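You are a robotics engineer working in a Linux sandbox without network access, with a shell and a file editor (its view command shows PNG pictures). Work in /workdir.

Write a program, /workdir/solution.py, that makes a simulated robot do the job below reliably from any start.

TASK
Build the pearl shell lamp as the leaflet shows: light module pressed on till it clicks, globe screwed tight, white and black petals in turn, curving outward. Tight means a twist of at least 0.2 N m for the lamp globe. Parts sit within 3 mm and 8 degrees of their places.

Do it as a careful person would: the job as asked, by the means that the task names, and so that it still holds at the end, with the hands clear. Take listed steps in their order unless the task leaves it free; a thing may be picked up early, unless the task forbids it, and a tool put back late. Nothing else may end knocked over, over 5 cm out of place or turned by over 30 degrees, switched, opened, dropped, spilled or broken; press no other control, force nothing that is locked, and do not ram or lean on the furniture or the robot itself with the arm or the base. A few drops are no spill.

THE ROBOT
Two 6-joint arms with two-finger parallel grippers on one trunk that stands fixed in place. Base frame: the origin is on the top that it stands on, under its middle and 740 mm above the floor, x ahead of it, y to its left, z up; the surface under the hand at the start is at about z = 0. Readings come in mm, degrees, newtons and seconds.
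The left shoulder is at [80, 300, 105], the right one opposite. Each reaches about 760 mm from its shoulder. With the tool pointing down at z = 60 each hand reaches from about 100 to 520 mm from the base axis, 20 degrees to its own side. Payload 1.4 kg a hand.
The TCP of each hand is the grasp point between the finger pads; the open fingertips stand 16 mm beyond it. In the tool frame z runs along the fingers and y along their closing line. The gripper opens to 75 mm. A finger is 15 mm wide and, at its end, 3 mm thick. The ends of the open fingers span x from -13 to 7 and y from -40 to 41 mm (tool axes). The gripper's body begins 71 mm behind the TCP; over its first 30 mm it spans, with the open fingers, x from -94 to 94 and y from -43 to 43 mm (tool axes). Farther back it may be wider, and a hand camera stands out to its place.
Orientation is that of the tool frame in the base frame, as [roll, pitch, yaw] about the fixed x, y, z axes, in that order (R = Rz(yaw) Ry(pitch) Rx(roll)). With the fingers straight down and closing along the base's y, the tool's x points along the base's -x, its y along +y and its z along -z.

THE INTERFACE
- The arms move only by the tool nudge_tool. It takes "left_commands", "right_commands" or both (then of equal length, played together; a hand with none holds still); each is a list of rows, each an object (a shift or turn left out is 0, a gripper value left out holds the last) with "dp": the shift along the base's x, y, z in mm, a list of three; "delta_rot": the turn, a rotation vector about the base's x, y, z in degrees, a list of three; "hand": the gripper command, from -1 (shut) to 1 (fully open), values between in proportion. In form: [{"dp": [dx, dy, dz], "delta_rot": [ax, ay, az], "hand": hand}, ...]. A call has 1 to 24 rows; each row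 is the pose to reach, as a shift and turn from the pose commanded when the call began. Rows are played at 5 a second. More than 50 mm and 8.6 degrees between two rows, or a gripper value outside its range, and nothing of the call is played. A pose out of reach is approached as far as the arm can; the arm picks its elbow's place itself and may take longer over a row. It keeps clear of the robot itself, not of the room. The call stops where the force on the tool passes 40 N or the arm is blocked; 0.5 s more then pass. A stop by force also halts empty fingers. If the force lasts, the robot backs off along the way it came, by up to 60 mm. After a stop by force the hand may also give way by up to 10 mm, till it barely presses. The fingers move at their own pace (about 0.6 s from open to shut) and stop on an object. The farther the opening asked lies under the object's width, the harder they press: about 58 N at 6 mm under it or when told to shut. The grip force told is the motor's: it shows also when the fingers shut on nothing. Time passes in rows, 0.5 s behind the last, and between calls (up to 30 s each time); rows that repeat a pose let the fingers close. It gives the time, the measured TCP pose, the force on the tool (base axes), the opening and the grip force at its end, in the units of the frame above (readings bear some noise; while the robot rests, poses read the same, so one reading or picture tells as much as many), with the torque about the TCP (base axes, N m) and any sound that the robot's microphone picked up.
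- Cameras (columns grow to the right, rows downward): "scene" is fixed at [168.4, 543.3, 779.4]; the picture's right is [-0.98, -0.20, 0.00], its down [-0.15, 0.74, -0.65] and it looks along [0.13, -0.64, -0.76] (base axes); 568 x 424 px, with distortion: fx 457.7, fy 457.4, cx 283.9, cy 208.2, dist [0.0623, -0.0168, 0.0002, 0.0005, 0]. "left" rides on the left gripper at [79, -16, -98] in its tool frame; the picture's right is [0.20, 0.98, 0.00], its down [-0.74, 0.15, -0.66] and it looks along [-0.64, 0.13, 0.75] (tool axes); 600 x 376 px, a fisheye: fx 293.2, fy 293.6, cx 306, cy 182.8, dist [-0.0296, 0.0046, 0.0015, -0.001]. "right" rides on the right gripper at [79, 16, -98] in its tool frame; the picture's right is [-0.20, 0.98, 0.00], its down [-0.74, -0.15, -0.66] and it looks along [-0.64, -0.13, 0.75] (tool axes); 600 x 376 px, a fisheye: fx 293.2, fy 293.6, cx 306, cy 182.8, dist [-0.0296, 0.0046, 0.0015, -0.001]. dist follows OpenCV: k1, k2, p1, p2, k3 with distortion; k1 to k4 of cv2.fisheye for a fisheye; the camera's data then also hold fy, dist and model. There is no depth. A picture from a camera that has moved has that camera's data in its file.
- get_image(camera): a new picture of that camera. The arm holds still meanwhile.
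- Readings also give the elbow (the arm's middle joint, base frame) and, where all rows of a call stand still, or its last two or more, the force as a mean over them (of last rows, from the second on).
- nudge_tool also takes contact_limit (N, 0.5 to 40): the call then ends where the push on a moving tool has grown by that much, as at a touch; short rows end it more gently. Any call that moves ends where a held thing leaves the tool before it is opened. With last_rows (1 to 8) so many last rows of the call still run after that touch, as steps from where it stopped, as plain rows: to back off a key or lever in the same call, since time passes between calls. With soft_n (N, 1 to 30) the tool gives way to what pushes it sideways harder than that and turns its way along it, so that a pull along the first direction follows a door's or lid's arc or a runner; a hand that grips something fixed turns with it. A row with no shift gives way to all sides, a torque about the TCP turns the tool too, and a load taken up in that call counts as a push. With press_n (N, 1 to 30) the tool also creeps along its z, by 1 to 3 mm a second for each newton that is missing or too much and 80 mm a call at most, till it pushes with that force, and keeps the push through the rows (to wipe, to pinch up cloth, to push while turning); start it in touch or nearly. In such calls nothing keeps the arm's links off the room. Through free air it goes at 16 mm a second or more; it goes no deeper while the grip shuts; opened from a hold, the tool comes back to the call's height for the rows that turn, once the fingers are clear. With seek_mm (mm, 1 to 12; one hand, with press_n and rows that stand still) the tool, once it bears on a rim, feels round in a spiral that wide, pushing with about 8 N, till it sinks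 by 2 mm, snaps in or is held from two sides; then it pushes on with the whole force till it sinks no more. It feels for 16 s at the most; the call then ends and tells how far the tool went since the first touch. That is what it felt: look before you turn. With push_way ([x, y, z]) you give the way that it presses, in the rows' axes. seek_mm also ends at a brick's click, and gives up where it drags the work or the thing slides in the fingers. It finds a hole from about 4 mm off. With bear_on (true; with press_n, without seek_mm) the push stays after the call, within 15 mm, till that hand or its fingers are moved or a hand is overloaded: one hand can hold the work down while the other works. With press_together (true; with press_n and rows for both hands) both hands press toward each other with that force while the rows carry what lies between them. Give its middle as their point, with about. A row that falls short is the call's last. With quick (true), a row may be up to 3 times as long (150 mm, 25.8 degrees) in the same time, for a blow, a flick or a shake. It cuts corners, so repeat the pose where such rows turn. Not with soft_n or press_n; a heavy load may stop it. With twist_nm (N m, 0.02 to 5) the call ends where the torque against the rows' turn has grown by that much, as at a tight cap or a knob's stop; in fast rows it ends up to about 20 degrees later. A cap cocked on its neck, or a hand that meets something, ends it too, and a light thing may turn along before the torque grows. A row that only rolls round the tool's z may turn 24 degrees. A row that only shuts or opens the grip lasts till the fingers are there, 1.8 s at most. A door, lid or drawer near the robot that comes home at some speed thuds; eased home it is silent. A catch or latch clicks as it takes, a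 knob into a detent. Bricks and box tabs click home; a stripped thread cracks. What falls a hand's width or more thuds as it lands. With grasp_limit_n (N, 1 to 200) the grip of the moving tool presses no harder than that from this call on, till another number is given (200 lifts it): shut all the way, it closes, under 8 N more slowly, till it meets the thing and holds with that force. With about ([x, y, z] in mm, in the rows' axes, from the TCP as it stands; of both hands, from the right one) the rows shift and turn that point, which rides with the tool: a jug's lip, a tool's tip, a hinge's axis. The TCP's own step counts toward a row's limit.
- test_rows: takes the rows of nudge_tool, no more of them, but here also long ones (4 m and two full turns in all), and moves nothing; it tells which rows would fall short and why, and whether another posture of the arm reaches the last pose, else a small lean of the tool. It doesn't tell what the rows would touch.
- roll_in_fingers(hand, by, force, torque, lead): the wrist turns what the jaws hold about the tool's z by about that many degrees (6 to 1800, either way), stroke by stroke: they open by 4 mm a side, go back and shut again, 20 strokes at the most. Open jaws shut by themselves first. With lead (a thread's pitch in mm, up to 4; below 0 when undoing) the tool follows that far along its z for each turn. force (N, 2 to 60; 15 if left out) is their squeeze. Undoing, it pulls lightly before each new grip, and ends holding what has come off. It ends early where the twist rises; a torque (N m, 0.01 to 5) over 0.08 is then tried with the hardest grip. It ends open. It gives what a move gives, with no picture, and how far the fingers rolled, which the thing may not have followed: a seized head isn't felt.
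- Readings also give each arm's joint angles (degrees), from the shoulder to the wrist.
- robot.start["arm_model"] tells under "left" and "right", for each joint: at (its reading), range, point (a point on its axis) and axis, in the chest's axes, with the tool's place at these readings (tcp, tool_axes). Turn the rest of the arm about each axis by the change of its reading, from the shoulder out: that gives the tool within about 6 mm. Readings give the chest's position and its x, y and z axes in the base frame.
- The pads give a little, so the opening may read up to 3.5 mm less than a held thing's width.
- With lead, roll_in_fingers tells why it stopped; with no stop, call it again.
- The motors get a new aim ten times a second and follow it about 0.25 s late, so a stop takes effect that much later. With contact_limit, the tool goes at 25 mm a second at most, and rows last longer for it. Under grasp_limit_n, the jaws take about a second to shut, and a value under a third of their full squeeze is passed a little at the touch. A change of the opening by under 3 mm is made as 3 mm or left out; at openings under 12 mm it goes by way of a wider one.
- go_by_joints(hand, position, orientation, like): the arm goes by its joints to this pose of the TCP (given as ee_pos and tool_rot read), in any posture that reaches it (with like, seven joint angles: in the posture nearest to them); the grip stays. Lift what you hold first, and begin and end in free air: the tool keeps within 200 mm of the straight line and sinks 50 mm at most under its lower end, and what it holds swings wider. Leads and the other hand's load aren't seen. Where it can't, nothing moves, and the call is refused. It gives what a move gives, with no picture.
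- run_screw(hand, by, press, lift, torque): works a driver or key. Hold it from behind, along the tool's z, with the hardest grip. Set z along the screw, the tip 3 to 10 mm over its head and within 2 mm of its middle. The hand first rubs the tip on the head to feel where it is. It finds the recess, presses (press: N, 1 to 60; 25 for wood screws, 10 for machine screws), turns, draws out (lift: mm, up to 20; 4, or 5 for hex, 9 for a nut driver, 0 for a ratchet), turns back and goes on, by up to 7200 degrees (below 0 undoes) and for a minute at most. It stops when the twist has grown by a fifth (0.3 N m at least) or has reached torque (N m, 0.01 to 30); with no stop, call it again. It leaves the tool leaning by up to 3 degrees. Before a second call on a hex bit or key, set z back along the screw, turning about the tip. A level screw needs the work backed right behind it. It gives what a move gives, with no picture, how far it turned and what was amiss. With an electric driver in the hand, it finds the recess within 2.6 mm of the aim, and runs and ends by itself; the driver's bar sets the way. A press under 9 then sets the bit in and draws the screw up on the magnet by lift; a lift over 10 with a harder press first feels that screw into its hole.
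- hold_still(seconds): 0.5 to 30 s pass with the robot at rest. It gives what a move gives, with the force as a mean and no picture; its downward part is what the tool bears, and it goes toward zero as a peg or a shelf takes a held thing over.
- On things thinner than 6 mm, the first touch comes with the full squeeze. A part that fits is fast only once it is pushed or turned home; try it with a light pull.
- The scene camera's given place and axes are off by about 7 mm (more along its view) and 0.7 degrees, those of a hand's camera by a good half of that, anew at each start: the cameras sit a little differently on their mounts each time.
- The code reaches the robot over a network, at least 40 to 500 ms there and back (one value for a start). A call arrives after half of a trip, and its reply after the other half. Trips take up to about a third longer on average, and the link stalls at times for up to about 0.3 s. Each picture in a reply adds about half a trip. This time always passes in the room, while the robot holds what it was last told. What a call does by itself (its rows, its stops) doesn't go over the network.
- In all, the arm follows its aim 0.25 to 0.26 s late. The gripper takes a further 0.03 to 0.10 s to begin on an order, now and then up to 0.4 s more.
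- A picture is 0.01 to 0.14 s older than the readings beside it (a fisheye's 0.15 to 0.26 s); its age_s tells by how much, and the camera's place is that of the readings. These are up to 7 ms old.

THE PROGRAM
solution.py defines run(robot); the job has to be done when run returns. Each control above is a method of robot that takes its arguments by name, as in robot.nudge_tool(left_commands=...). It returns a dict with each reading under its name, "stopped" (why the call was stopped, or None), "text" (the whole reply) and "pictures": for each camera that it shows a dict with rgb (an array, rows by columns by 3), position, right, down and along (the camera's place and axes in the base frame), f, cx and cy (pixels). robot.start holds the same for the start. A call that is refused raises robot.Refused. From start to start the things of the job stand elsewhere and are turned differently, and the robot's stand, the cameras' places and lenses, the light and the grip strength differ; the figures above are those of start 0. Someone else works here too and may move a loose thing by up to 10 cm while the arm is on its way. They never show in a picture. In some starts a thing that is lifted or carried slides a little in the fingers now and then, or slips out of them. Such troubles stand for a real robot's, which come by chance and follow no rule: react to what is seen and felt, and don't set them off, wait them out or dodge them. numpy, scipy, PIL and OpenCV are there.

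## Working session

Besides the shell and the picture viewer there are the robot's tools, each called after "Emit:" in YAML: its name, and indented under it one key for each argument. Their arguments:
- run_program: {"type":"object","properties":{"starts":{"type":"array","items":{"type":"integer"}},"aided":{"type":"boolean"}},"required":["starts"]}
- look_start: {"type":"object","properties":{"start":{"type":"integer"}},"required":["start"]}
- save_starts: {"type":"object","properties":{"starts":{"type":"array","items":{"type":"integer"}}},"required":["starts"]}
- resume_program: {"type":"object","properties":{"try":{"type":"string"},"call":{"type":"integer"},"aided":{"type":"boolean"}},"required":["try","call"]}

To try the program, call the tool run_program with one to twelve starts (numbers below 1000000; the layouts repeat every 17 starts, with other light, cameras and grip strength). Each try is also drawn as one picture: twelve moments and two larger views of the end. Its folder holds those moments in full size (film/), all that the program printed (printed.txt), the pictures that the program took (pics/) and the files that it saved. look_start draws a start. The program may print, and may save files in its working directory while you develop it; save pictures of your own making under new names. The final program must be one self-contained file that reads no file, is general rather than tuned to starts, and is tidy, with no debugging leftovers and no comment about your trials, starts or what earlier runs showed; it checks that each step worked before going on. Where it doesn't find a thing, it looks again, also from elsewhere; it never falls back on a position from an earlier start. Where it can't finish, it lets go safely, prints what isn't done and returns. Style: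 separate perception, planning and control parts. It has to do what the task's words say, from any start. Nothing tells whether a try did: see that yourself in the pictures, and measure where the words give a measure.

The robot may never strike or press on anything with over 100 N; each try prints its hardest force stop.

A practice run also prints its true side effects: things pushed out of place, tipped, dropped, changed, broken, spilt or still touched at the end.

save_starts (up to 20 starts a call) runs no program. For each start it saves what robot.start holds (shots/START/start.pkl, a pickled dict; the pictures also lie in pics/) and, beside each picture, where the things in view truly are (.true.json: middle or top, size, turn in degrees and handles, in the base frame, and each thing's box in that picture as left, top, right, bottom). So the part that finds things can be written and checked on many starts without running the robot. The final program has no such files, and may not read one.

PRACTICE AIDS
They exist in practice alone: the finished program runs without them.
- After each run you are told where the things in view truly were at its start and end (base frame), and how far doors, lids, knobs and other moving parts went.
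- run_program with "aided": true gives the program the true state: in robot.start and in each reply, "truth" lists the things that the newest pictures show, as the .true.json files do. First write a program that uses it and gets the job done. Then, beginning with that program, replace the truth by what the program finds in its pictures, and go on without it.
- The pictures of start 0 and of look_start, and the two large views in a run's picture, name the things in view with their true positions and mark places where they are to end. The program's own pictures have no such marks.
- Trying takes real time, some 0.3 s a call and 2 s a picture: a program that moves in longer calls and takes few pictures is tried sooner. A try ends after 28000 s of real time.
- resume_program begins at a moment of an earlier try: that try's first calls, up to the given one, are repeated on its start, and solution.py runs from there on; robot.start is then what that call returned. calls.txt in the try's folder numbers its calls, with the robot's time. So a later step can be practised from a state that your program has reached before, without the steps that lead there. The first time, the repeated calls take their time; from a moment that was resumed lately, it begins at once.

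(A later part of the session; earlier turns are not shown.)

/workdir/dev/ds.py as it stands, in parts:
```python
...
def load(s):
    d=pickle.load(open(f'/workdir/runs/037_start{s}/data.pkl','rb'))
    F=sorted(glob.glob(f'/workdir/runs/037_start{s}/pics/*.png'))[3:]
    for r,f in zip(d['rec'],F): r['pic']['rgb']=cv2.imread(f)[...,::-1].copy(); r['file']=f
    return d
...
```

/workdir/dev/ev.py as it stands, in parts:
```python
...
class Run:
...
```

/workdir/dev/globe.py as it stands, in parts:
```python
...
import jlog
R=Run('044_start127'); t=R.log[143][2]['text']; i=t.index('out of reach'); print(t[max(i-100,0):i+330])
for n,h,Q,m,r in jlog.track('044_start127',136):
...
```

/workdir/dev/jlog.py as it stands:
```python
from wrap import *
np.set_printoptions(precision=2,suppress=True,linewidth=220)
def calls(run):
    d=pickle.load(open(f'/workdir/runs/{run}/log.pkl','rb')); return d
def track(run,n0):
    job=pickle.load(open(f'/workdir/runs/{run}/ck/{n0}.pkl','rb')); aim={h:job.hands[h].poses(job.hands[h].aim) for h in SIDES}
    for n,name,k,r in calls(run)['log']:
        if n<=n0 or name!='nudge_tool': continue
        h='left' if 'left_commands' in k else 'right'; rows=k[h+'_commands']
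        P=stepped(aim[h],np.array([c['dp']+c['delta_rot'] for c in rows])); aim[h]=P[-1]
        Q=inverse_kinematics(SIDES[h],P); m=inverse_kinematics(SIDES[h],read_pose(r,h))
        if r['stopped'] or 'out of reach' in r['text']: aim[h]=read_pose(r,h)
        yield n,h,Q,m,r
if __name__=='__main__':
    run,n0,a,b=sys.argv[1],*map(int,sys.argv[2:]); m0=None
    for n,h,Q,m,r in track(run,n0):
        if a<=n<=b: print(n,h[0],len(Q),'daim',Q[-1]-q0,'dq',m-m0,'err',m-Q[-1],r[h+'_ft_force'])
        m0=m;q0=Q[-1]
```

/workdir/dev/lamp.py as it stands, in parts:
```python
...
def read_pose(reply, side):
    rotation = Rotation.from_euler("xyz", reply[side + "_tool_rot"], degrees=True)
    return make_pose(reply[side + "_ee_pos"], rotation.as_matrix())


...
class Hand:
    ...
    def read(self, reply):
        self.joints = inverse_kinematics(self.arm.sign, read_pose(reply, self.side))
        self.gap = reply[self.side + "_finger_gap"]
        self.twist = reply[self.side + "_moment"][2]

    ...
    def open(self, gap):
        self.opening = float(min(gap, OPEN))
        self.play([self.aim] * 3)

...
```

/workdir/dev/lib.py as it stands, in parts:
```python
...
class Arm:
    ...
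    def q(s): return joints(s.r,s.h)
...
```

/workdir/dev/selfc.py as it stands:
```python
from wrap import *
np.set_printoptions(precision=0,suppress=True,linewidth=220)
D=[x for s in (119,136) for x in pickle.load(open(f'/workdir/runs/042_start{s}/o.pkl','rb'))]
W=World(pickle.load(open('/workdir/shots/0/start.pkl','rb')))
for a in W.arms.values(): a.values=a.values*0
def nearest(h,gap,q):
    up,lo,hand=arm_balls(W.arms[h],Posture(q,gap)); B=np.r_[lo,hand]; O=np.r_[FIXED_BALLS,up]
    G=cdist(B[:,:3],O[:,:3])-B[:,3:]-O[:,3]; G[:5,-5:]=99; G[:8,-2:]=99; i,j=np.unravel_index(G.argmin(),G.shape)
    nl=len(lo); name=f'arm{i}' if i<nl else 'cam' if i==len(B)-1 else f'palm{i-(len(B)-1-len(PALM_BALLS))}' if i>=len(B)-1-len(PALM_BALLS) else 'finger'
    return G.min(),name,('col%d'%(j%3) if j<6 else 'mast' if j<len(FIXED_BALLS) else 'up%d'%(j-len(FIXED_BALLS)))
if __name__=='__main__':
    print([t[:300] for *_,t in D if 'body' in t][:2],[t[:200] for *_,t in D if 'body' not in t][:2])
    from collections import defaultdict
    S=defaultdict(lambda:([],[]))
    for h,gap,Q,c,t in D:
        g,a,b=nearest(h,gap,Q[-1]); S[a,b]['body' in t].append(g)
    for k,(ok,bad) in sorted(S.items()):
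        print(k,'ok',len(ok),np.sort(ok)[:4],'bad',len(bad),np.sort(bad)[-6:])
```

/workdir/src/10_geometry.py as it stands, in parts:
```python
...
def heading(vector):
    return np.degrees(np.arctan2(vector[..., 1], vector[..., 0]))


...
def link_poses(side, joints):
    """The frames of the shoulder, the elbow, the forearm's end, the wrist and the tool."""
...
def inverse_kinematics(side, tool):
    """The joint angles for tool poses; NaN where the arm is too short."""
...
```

```bash
cd /workdir/dev; export OMP_NUM_THREADS=1 OPENBLAS_NUM_THREADS=1; cat ev.py; python - <<'E'
s=open('globe.py').read().split('\n')
open('globe.py','w').write('\n'.join(['from ev import *']+s[8:]))
E
python globe.py; python - <<'E'
from ev import *
R=Run('044_start127'); t=R.log[142][2]['text'] if 0 else None
import pickle
L=pickle.load(open('/workdir/runs/044_start127/log.pkl','rb'))['log']
for n,name,k,r in L:
    if 'out of reach' in r.get('text',''):
        t=r['text']; i=t.index('out of reach'); print(n,t[max(i-100,0):i+330]); q=inverse_kinematics(-1,read_pose(r,'right')); print(q.round(), [p[:3,3].round() for p in link_poses(-1,q)]); ql=inverse_kinematics(1,read_pose(r,'left')); print([p[:3,3].round() for p in link_poses(1,ql)]); break
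E
```

```text
from wrap import *
import lib
np.set_printoptions(precision=2,suppress=True,linewidth=220)
class Run:
    def __init__(s,run):
        s.dir=glob.glob(f'/workdir/runs/{run}*')[0]; d=pickle.load(open(s.dir+'/log.pkl','rb')); s.log={n:(a,k,r) for n,a,k,r in d['log']}; s.ev=d['ev']; s.arms=d['arms']
    def view(s,n,gap=None):
        a,k,r=s.log[n]; h=k['camera']; p={**r['pic'],'rgb':cv2.imread(f'{s.dir}/v/{n}.png')[...,::-1].copy()}
        m=n
        while gap is None: m-=1; gap=s.log[m][2].get(h+'_finger_gap')
        v=View(s.arms[h],p,gap); v.raw=p['rgb']; v.mask_fingers(); v.even_light(); v.truth=r.get('truth'); return v
    def job(s,n): return pickle.load(open(f'{s.dir}/ck/{n}.pkl','rb'))
def over(v,items,k=3,size=(400,400),at=None,mask=False):
    im=cv2.resize(v.raw,None,fx=k,fy=k,interpolation=cv2.INTER_CUBIC)
    if mask: im[cv2.resize(v.free,None,fx=k,fy=k,interpolation=0)==0]//=2
    for shape,T,col in items:
        for u in v.camera.project(apply(T,shape.outline(inv(T)[:3,3])[0])): cv2.circle(im,tuple(np.round((u+.5)*k-.5).astype(int)),1,col,-1)
    c=(v.camera.project(apply(items[0][1],items[0][0].middle)) if at is None else np.array(at))*k
    x=int(np.clip(c[0]-size[0]/2,0,im.shape[1]-size[0])); y=int(np.clip(c[1]-size[1]/2,0,im.shape[0]-size[1]))
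    return np.ascontiguousarray(im[y:y+size[1],x:x+size[0]][::-1,::-1])
def tile(R,n,k=2,size=(400,400)):
    v=R.view(n); it=[]
    for e in R.ev:
        if e['n']!=n: continue
        if e['k']=='load': S=SHAPES[e['after'].kind]; it+=[(S,inv(e['camera'])@e['after'].pose,(255,0,0)),(S,inv(e['camera'])@e['before'].pose,(0,255,0))]
        else: it+=[(SHAPES[e['kind']],e['after'],(255,0,255))]
    im=over(v,it,k,size) if it else cv2.resize(v.raw[::-1,::-1],size); cv2.putText(im,str(n),(4,16),0,.55,(255,255,0),2); return im
if __name__=='__main__':
    k=float(sys.argv[1]); ims=[]
    for a in sys.argv[2:]:
        run,ns=a.split(':'); R=Run(run); ims+=[tile(R,int(n),k,(400,400) if k>1.1 else (int(600*k),int(376*k))) for n in ns.split(',')]
    if os.path.exists('/workdir/view/a.png'): os.remove('/workdir/view/a.png')
    lib.sheet(ims,min(len(ims),3 if k>1.1 or k<.8 else 2))
[25, 143, 143, 131, 51, 52, 37, 38, 37, 36, 36, 23, 111, 110, 111, 111, 111, 23]
0.703 [24.6 24.5 24.6 27.9 29.1 28.9 28.9 29.1 29.3 27.  23.7 20.6 16.1  4.5  1. ]
0.707 [24.7 24.6 24.6 27.9 28.9 28.8 28.8 29.  29.3 27.  23.5 20.6 16.1  4.5  1. ]
0.702 [24.8 24.5 24.6 28.  28.8 28.8 28.8 29.  29.3 27.  23.3 20.5 16.2  4.5  1. ]
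0.703 [24.9 24.5 24.6 28.  28.7 28.7 28.8 29.  29.3 26.9 23.3 20.5 16.1  4.5  1. ]
0.698 [24.9 24.5 24.6 28.1 28.7 28.7 28.8 29.  29.3 26.9 23.2 20.4 16.   4.5  1. ]
[0.54 0.89 0.73 0.93 0.7  0.6  0.77 0.48 0.53 0.52 0.73 0.54 0.96 0.77 0.76 0.76 0.79 0.55]
143 ngles: [103.5, -14.3, 0.0, 126.0, 53.8, 149.8, -42.4]
right_elbow: [71.2, -344.0, 361.0]
right hand out of reach, approached as far as the arm can: row 12 (row 12: the arm would meet the robot's body; short by 4.0 mm and 1.0 degrees)
right joints allow a turn about the tool's z of: [180.0, 0.0]
chest position: [-0.1, 0.1, 105.0]
chest axes: [[1.0, 0.0, 0.0], [0.0, 1.0, 0.0], [0.0, 0.0, 1.0]]
[104. -14. 126.  54. 150. -42.] [array([  55., -281.,  105.]), array([  71., -344.,  361.]), array([  12., -101.,  326.]), array([  8., -83., 255.]), array([166., -62., 190.])]
[array([ 75., 287., 105.]), array([ 76., 286., 369.]), array([267., 124., 335.]), array([299.,  98., 273.]), array([268., -11., 143.])]
```

View /workdir/runs/044_start127/film.png

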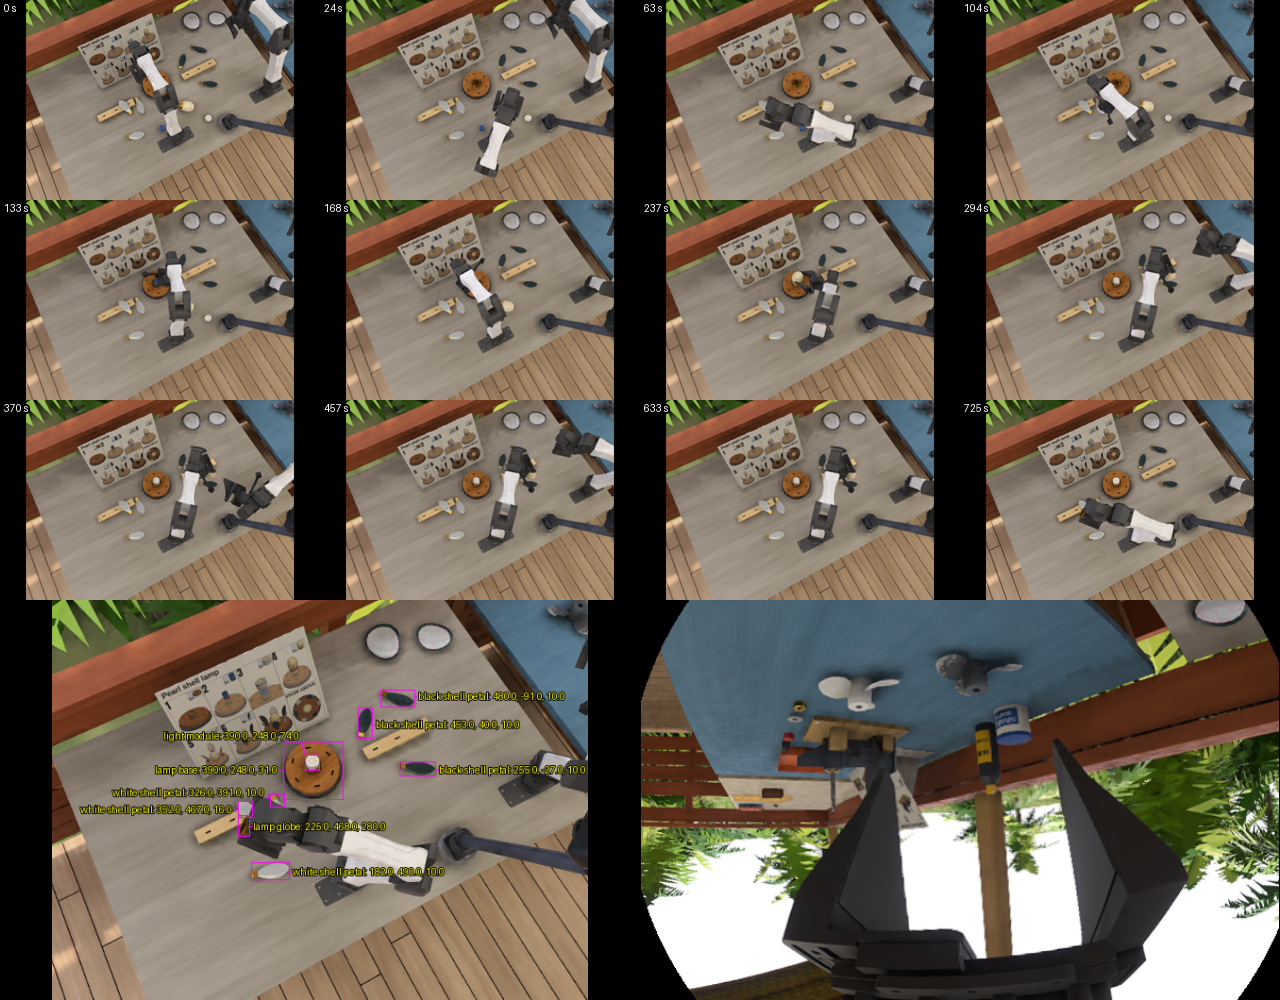

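```bash
cd /workdir/dev; export OMP_NUM_THREADS=1 OPENBLAS_NUM_THREADS=1; cat selfc.py | head -40; cat selfc2.py | head -30
```

```text
from wrap import *
np.set_printoptions(precision=0,suppress=True,linewidth=220)
D=[x for s in (119,136) for x in pickle.load(open(f'/workdir/runs/042_start{s}/o.pkl','rb'))]
W=World(pickle.load(open('/workdir/shots/0/start.pkl','rb')))
for a in W.arms.values(): a.values=a.values*0
def nearest(h,gap,q):
    up,lo,hand=arm_balls(W.arms[h],Posture(q,gap)); B=np.r_[lo,hand]; O=np.r_[FIXED_BALLS,up]
    G=cdist(B[:,:3],O[:,:3])-B[:,3:]-O[:,3]; G[:5,-5:]=99; G[:8,-2:]=99; i,j=np.unravel_index(G.argmin(),G.shape)
    nl=len(lo); name=f'arm{i}' if i<nl else 'cam' if i==len(B)-1 else f'palm{i-(len(B)-1-len(PALM_BALLS))}' if i>=len(B)-1-len(PALM_BALLS) else 'finger'
    return G.min(),name,('col%d'%(j%3) if j<6 else 'mast' if j<len(FIXED_BALLS) else 'up%d'%(j-len(FIXED_BALLS)))
if __name__=='__main__':
    print([t[:300] for *_,t in D if 'body' in t][:2],[t[:200] for *_,t in D if 'body' not in t][:2])
    from collections import defaultdict
    S=defaultdict(lambda:([],[]))
    for h,gap,Q,c,t in D:
        g,a,b=nearest(h,gap,Q[-1]); S[a,b]['body' in t].append(g)
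    for k,(ok,bad) in sorted(S.items()):
        print(k,'ok',len(ok),np.sort(ok)[:4],'bad',len(bad),np.sort(bad)[-6:])
from selfc import *
OK=[];BAD=[]
for h,gap,Q,c,t in D:
    if 'body' in t:
        k=int(re.search(r'\(row (\d+): the arm would meet',t).group(1))-1 if re.search(r'\(row (\d+): the arm would meet',t) else None
        if k is None: print(t); continue
        BAD.append((h,gap,Q[k])); OK+=[(h,gap,q) for q in Q[max(k-2,0):k]]
    elif 'every' in t: OK+=[(h,gap,q) for q in Q[-2:]]
def B(h,gap,q):
    up,lo,hand=arm_balls(W.arms[h],Posture(q,gap)); b=np.r_[lo[5:],hand]; return b*[1,SIDES[h],1,1],up*[1,SIDES[h],1,1]
ok=[B(*x)[0] for x in OK]; bad=[B(*x)[0] for x in BAD]
print(len(ok),len(bad))
if __name__=='__main__':
    # free radius about the column by height and azimuth
    P=np.concatenate(ok); r=np.hypot(P[:,0]-60,P[:,1]-300)-P[:,3]; az=heading(P[:,:2]-[60,300])
    print('az',list(range(-120,121,30)))
    for z in range(0,220,15):
        print(z,np.array([np.min(np.r_[r[(abs(P[:,2]-z)<8)&(abs(az-a)<16)],999]) for a in range(-120,121,30)]))
    r=np.hypot(P[:,0]+2,P[:,1])-P[:,3]; az=heading(P[:,:2]-[-2,0])
    for z in range(0,400,25):
        print(z,np.array([np.min(np.r_[r[(abs(P[:,2]-z)<13)&(abs(az-a)<16)],999]) for a in range(-120,121,30)]))
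```

```bash
cd /workdir/dev; export OMP_NUM_THREADS=1 OPENBLAS_NUM_THREADS=1; python - <<'E'
from selfc2 import *
P=np.concatenate(ok); r=np.hypot(P[:,0],P[:,1])-P[:,3]; az=heading(P[:,:2])
for z in range(0,480,30):
    print(z,np.array([np.min(np.r_[r[(abs(P[:,2]-z)<16)&(abs(az-a)<16)],999]) for a in range(0,121,30)]))
for x,b in zip(BAD,bad):
    r=np.hypot(b[:,0],b[:,1])-b[:,3]; i=r.argmin()
    if r[i]<70 and b[i,2]>120: print(i,len(b),b[i],r[i].round())
E
```

```text
1330 242
0 [115.  73.  82. 168. 999.]
30 [ 67.  64.  64. 109. 999.]
60 [ 37.  56.  51.  70. 999.]
90 [ 29.  24.  44.  56. 999.]
120 [ 16.  20.  28.  42. 121.]
150 [10. 13. 12. 34. 50.]
180 [-2. -8.  4. 16. 49.]
210 [ -2.  -9.  -8. -12.   4.]
240 [-19.  -3.  -4.  -3. -11.]
270 [ -8.  -6. -17. -18.   1.]
300 [ -8.  -3. -11.   1.  -3.]
330 [ -8.  -8.  -7.  -4. -12.]
360 [-8. -4.  4.  9. 22.]
390 [-11.   3.   3.  16.  45.]
420 [ -2.   4.  15.  33. 999.]
450 [999.   7.  24.  45. 999.]
0 121 [ 74. -17. 175.  44.] 32.0
0 121 [ 59.  15. 230.  44.] 17.0
107 121 [  6.  31. 222.  22.] 9.0
107 121 [  3. -12. 262.  22.] -10.0
98 121 [ 11.  16. 155.   9.] 11.0
0 121 [ 49.  62. 251.  44.] 35.0
87 121 [ -7.  15. 248.   7.] 10.0
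97 121 [ -1.  26. 174.   9.] 17.0
108 121 [ -2.   6. 325.  22.] -15.0
107 121 [  8.  15. 238.  22.] -5.0
98 121 [ -1.  -7. 211.   9.] -2.0
107 121 [ -0. -14. 256.  22.] -8.0
97 121 [  8.  18. 153.   9.] 11.0
112 121 [ 10.  -2. 317.  22.] -12.0
118 121 [  2.  21. 339.  18.] 3.0
107 121 [ 34.  -5. 140.  22.] 12.0
109 121 [  0.  31. 180.  22.] 9.0
108 121 [ -8.  -8. 301.  22.] -11.0
108 121 [  4.  12. 196.  22.] -9.0
107 121 [ 12.  13. 187.  22.] -5.0
107 121 [ 16.   3. 171.  22.] -6.0
108 121 [  1.  22. 226.  22.] -0.0
107 121 [  3. -12. 208.  22.] -9.0
109 121 [ -6.  15. 255.  22.] -6.0
34 121 [  3.   1. 230.   2.] 1.0
109 121 [ -5.  -0. 224.  22.] -17.0
90 121 [ -8.  36. 247.   7.] 29.0
119 121 [ -6.   5. 279.  20.] -12.0
105 121 [  0. -18. 181.  11.] 7.0
108 121 [ 13.   4. 215.  22.] -9.0
98 121 [ -8.   5. 223.   9.] 1.0
120 121 [ 18.  23. 120.  16.] 13.0
0 121 [ 69.  -3. 302.  44.] 25.0
109 121 [ 12.  31. 139.  22.] 11.0
119 121 [ 11. -15. 256.  20.] -2.0
0 121 [ 28.  19. 249.  44.] -10.0
2 121 [ 27.  -1. 358.  40.] -13.0
109 121 [ 38.  15. 122.  22.] 19.0
107 121 [ 14.  23. 169.  22.] 5.0
107 121 [-18.  38. 240.  22.] 20.0
119 121 [ 35.  27. 165.  20.] 24.0
120 121 [  1. -16. 174.  16.] -0.0
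116 121 [  3.  14. 309.  33.] -19.0
112 121 [ 14. -16. 180.  22.] -0.0
109 121 [ -0.  20. 197.  22.] -2.0
```

```bash
cd /workdir; for s in 119 123 127 129; do echo == $s; grep -E "insert|FIT|heard|lamp (True|False)" runs/044_start$s/out.txt | sed -E 's/truth \[[^]]*\] //' | grep -v "slots [01] " | head -24 | cut -c1-420 | awk '{k=substr($0,index($0,"]")+1); if(k!=p1 && k!=p2) print; p2=p1; p1=k}'; done
```

```text
== 119
[54 90s] FIT right cost 1.8 [ 367.4 -104.9 39.9] down 46.7
[57 94s]   lamp True slots 3 m 0.92 tilt 0 err [-0.1 -1.9 -0.3] dtilt 0.2
[70 115s]   insert 21.5 [3.9 0.5 6.1] [3.3 2.2 5.5] [3.5 0.2 6.3] [1.9 0.5 1.5] [ 2.9 1.5 -0. ] [ 2.5 1.8 -0.4] [-0.8 1.4 -1.2] [-1.7 0.8 -3.7] [-2. 0.7 -4.8] [-2.6 0.7 -5.9] [ -0.9 -1.2 -10.4] [ -0.6 -1.6 -16.4] [ -0.9 -1. -21.5] [1.4, 0.7, 4.3]
[84 137s] FIT right cost 1.5 [ 367. -105.9 61.7] down 0.1
[87 142s]   lamp True slots 4 m 0.78 tilt 0 err [-0.5 -1.8 -1.2] dtilt 0.4
[101 166s]   insert 16.2 [-2.5 -0.6 7.4] [-1.5 0.2 0.5] [-1.4 0.3 -0.2] [-0.6 0.1 -0.2] [ 0.4 0.5 -0.2] [ 4. -0.2 -0.9] [ 4.9 -0.2 -2.9] [ 5.9 0.2 -3.6] [ 6.7 0.3 -4. ] [ 8.1 0.7 -5.2] [ 5.7 0.5 -9.8] [ 5.8 0.5 -13.6] [ 4.4 0.1 -16.4] [ 4.5 -0.1 -16.2] [-4.8, -4.5, 7.0]
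[108 179s]   lamp True slots 4 m 0.83 tilt 0 err [-1.9 0.5 -1.5] dtilt 0.5
   [112] heard snap
[124 205s] FIT right cost 1.7 [ 365.3 -103.5 51.5] down 47.
[141 236s]   insert 28.4 [-3.5 -0.4 4.8] [-3.2 -1.1 6. ] [-2.8 0.3 6. ] [-2.5 0.7 1.7] [-1.7 0.6 1.2] [-0.6 1.7 -0.5] [ 0.3 2.5 -2.9] [ 1.4 2.6 -5.2] [ 1.4 2.9 -10. ] [ 0.7 3.1 -16.7] [ 0.9 3.4 -21.4] [ 0.9 3.1 -28.4] [ 2.6 2.7 -28.4] [-3.1, -5.2, 4.9]
[148 248s]   lamp True slots 3 m 0.88 tilt 0 err [-3.2 -0.5 -1.4] dtilt 0.7
[255 478s]   lamp False slots 2 m 0.81 tilt 0 err [-3. -2.6 -1. ] dtilt 1.3
[258 480s]   lamp True slots 2 m 0.87 tilt 0 err [-2.5 -2. -0.6] dtilt 1.0
[353 661s]   lamp False slots 2 m 0.71 tilt 0 err [-1.7 -4.1 -0.7] dtilt 0.7
[357 667s]   lamp True slots 4 m 0.91 tilt 0 err [-3.1 -1.1 -0.5] dtilt 1.2
[378 707s]   lamp False slots 4 m 0.86 tilt 0 err [-3.4 -2.1 0.1] dtilt 1.3
[382 719s]   lamp True slots 3 m 0.89 tilt 0 err [-1.1 1. 1.8] dtilt 1.8
== 123
[52 89s] FIT right cost 1.9 [220.1 33.9 40.1] down 0.5
[56 93s]   lamp True slots 4 m 0.84 tilt 0 err [-1.8 -4. 1. ] dtilt 1.7
[70 113s]   insert 3.3 [-3.4 0.2 5.1] [-2.4 -1.3 6. ] [-2. 0.7 7.7] [-1.5 1.3 1.7] [-1.4 2. -0.1] [-1. 2.4 -0.1] [ 0.2 1.7 -1.8] [ 0.3 1.5 -2. ] [ 0.4 1.5 -2.8] [ 0.8 1.5 -3.3] [ 1.6 1.3 -3.1] [ 2.2 1.6 -3.3] [ 2.2 1.6 -3.3] [ 2.2 1.6 -3.3] [-8.1, -0.7, 0.0]
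[73 117s] FIT right cost 2.3 [217.4 31. 41. ] down 1.6
[78 127s]   lamp True slots 4 m 0.77 tilt 0 err [ 0.8 -4.1 0.7] dtilt 1.0
[86 141s]   insert 22. [-1.6 1.6 6.5] [-1.9 -0.6 7.4] [-1.6 -1.1 -0.7] [-1.5 0.3 -3. ] [-0.4 0.1 -6.2] [-1.2 -0.8 -9.8] [ -0.6 -0.6 -16.2] [ -0.5 -0.5 -22. ] [0.1, 1.0, 1.2]
[119 194s] FIT right cost 1.8 [220.3 31.2 62.7] down 1.3
[123 202s]   lamp True slots 4 m 0.76 tilt 0 err [-0.6 -3.1 2.1] dtilt 1.1
[134 220s]   insert 16.8 [-2.8 0.1 7. ] [-2.5 -0.9 1. ] [-2.5 -0.9 0.9] [-0.9 0. -0.3] [ 0.6 1.6 -0.6] [ 1. 1.2 -3.6] [ 2.6 0.9 -5.1] [ 1.6 1.4 -10.4] [ 0.9 0.5 -15.7] [ 1.6 0.8 -16.9] [ 1.8 0.9 -16.8] [0.9, -0.2, 6.3]
[142 236s]   lamp True slots 4 m 0.84 tilt 0 err [1.1 0.3 1.6] dtilt 1.5
   [147] heard snap
[177 294s] FIT left cost 0.8 [220.6 35.4 54.6] down 15.3
[181 300s]   lamp True slots 2 m 0.78 tilt 0 err [3.1 0.2 1.5] dtilt 1.5
[194 323s]   insert 25.6 [ 4.9 -0.6 7. ] [ 3.5 -0.5 6.8] [3.9 0.2 1.3] [ 5.2 -0.6 0. ] [ 4.6 -1.6 -2.9] [ 2.6 -2.2 -4.4] [ 0.8 -3.2 -5.7] [ 1. -3.8 -9.5] [ 1.7 -4.6 -14.5] [ 1.3 -4.3 -20.5] [ 1.7 -4.1 -23.7] [ 2.3 -5.1 -25.2] [ 1.8 -5.4 -25.6] [-1.6, 1.6, 19.1]
[200 333s]   lamp True slots 4 m 0.82 tilt 0 err [1.3 2.4 1.4] dtilt 1.2
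[286 532s]   lamp False slots 2 m 0.68 tilt 0 err [-4.4 -1.8 1.6] dtilt 1.2
[289 535s]   lamp True slots 2 m 0.85 tilt 0 err [-4.5 -1.6 1.8] dtilt 1.3
[301 559s]   lamp True slots 4 m 0.90 tilt 0 err [-0. 2.9 1.9] dtilt 1.2
[331 623s]   lamp False slots 2 m 0.72 tilt 0 err [-3.1 -2.9 2. ] dtilt 1.4
[334 626s]   lamp True slots 2 m 0.89 tilt 0 err [-4.4 -1.8 2.2] dtilt 1.5
[347 651s]   lamp True slots 4 m 0.93 tilt 0 err [0.9 3.1 1.9] dtilt 1.2
[369 690s]   lamp False slots 3 m 0.81 tilt 0 err [1.9 1. 1.5] dtilt 1.1
[372 692s]   lamp True slots 3 m 0.87 tilt 0 err [ 0.5 -0.2 1.4] dtilt 1.1
[391 729s]   lamp False slots 2 m 0.75 tilt 0 err [3.5 0.4 1.8] dtilt 1.1
== 127
[53 101s] FIT left cost 1.6 [392.1 247.3 40. ] down 14.9
[58 110s]   lamp True slots 4 m 0.83 tilt 0 err [ 1.8 -0.1 -1.4] dtilt 0.6
[68 130s]   insert 21. [-3. -0.3 7.2] [-2.8 -0.5 0.8] [-4.3 -0.3 -1.6] [-4. -0.4 -1.9] [-0.1 0. -3.9] [ 0.8 0.6 -5.3] [-0.8 0.1 -9.7] [ -1.1 0.1 -15.5] [ -0.8 0.3 -20.9] [ -0.1 0.3 -21. ] [-0.6, 0.2, 0.5]
[81 152s] FIT left cost 1.5 [392.1 248. 60.5] down 0.6
[85 160s]   lamp True slots 4 m 0.77 tilt 0 err [ 0.7 -0.9 -1.1] dtilt 0.6
[96 181s]   insert 17. [-2.6 0.4 6.6] [-2.2 0.2 0.9] [-2.7 -0.2 -0. ] [-2. 0. -0.6] [ 0.8 -0.2 -1.7] [ 2.3 0.2 -2.9] [ 2.7 -0.3 -4.6] [ 3.2 -0.2 -6.4] [ 2.1 -0.3 -9.3] [ 1.1 0.4 -16.3] [ 1.6 0.2 -17. ] [2.1, 0.3, 7.2]
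[103 193s]   lamp True slots 4 m 0.76 tilt 0 err [ 1.3 -1.2 -2.1] dtilt 0.3
   [107] heard snap
[119 220s] FIT left cost 4.5 [391.4 246.9 50.9] down 75.5
[126 233s] FIT left cost 5.9 [391.4 246.9 50.9] down 74.6
[131 239s] FIT left cost 7.7 [391.4 246.9 50.9] down 74.3
== 129
[53 100s] FIT right cost 1.2 [ 330.2 -204. 40. ] down 0.6
[57 106s]   lamp True slots 3 m 0.85 tilt 0 err [ 0.1 -1.3 -0.4] dtilt 0.4
[66 124s]   insert 21.2 [-2.4 1.1 7.7] [-2.7 0.5 0.1] [-2.8 0.7 -1.4] [-2.2 0.1 -2.8] [-1. 0.5 -4.4] [-1. 0.8 -5. ] [-2.9 1.2 -9.3] [ -3.1 0.7 -15.4] [ -3.1 0.4 -21.2] [0.4, -0.6, 0.8]
[80 148s] FIT right cost 1.2 [ 328.3 -204.3 61.6] down 0.2
[84 153s]   lamp True slots 4 m 0.75 tilt 0 err [ 0.9 -2. -0.2] dtilt 0.5
[92 169s]   insert 16.2 [-2.5 0.7 6.9] [-1.7 0.4 -0.4] [-1.7 0.8 -1.9] [-0.7 0.4 -4.8] [ 0.7 0.5 -7.1] [ 0.6 -0.7 -10.2] [ 0.4 0.2 -15.8] [ 0.8 0.3 -16.2] [0.7, 1.8, 13.2]
[100 185s]   lamp True slots 4 m 0.82 tilt 0 err [ 1.1 -1.1 -0.6] dtilt 0.8
   [104] heard snap
[117 215s] FIT right cost 1.6 [ 329.4 -204.1 52.4] down 47.7
[136 252s]   insert 30.5 [-4.2 0.4 5. ] [-3. -0.1 6.3] [-1.9 0.8 1.3] [-0.6 1.1 0.7] [1.9 1.5 0.7] [ 3.3 2. -1.6] [ 4.8 2.4 -4.6] [ 5.8 3.2 -7.5] [ 5.7 2.1 -10.2] [ 5.6 1.8 -16.3] [ 5.7 1.8 -22.9] [ 6.1 1.6 -28.3] [ 7.1 1.5 -30.4] [ 7.4 1.7 -30.5] [-8.0, 6.8, 5.1]
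   [137] heard pop
   [138] heard snap
[143 263s]   lamp True slots 3 m 0.85 tilt 0 err [-0.3 0.2 -0.8] dtilt 0.9
[220 453s]   lamp False slots 4 m 0.81 tilt 0 err [-0.7 -1. -0.8] dtilt 1.1
[223 456s]   lamp True slots 4 m 0.88 tilt 0 err [ 0.3 -0.4 -0.9] dtilt 1.0
[244 499s]   lamp False slots 3 m 0.72 tilt 0 err [-0.2 0.9 -1. ] dtilt 1.0
[247 502s]   lamp True slots 4 m 0.88 tilt 0 err [-0.1 0.7 -1.2] dtilt 0.8
[268 545s]   lamp False slots 3 m 0.68 tilt 0 err [ 0.3 -0.2 -1. ] dtilt 0.8
[271 549s]   lamp True slots 4 m 0.87 tilt 0 err [ 0.4 -0.8 -1.1] dtilt 0.5
[321 655s]   lamp True slots 4 m 0.83 tilt 0 err [ 0.2 0.4 -1. ] dtilt 0.6
[343 704s]   lamp False slots 4 m 0.71 tilt 0 err [ 0.1 -0.1 -1.2] dtilt 0.6
[346 707s]   lamp True slots 5 m 0.87 tilt 0 err [ 1. -1.3 -0.9] dtilt 0.7
[423 872s]   lamp False slots 5 m 0.88 tilt 0 err [ 0.2 -0.9 -1.1] dtilt 0.6
[426 875s]   lamp True slots 4 m 0.86 tilt 0 err [ 1. -0. -0.8] dtilt 0.7
```

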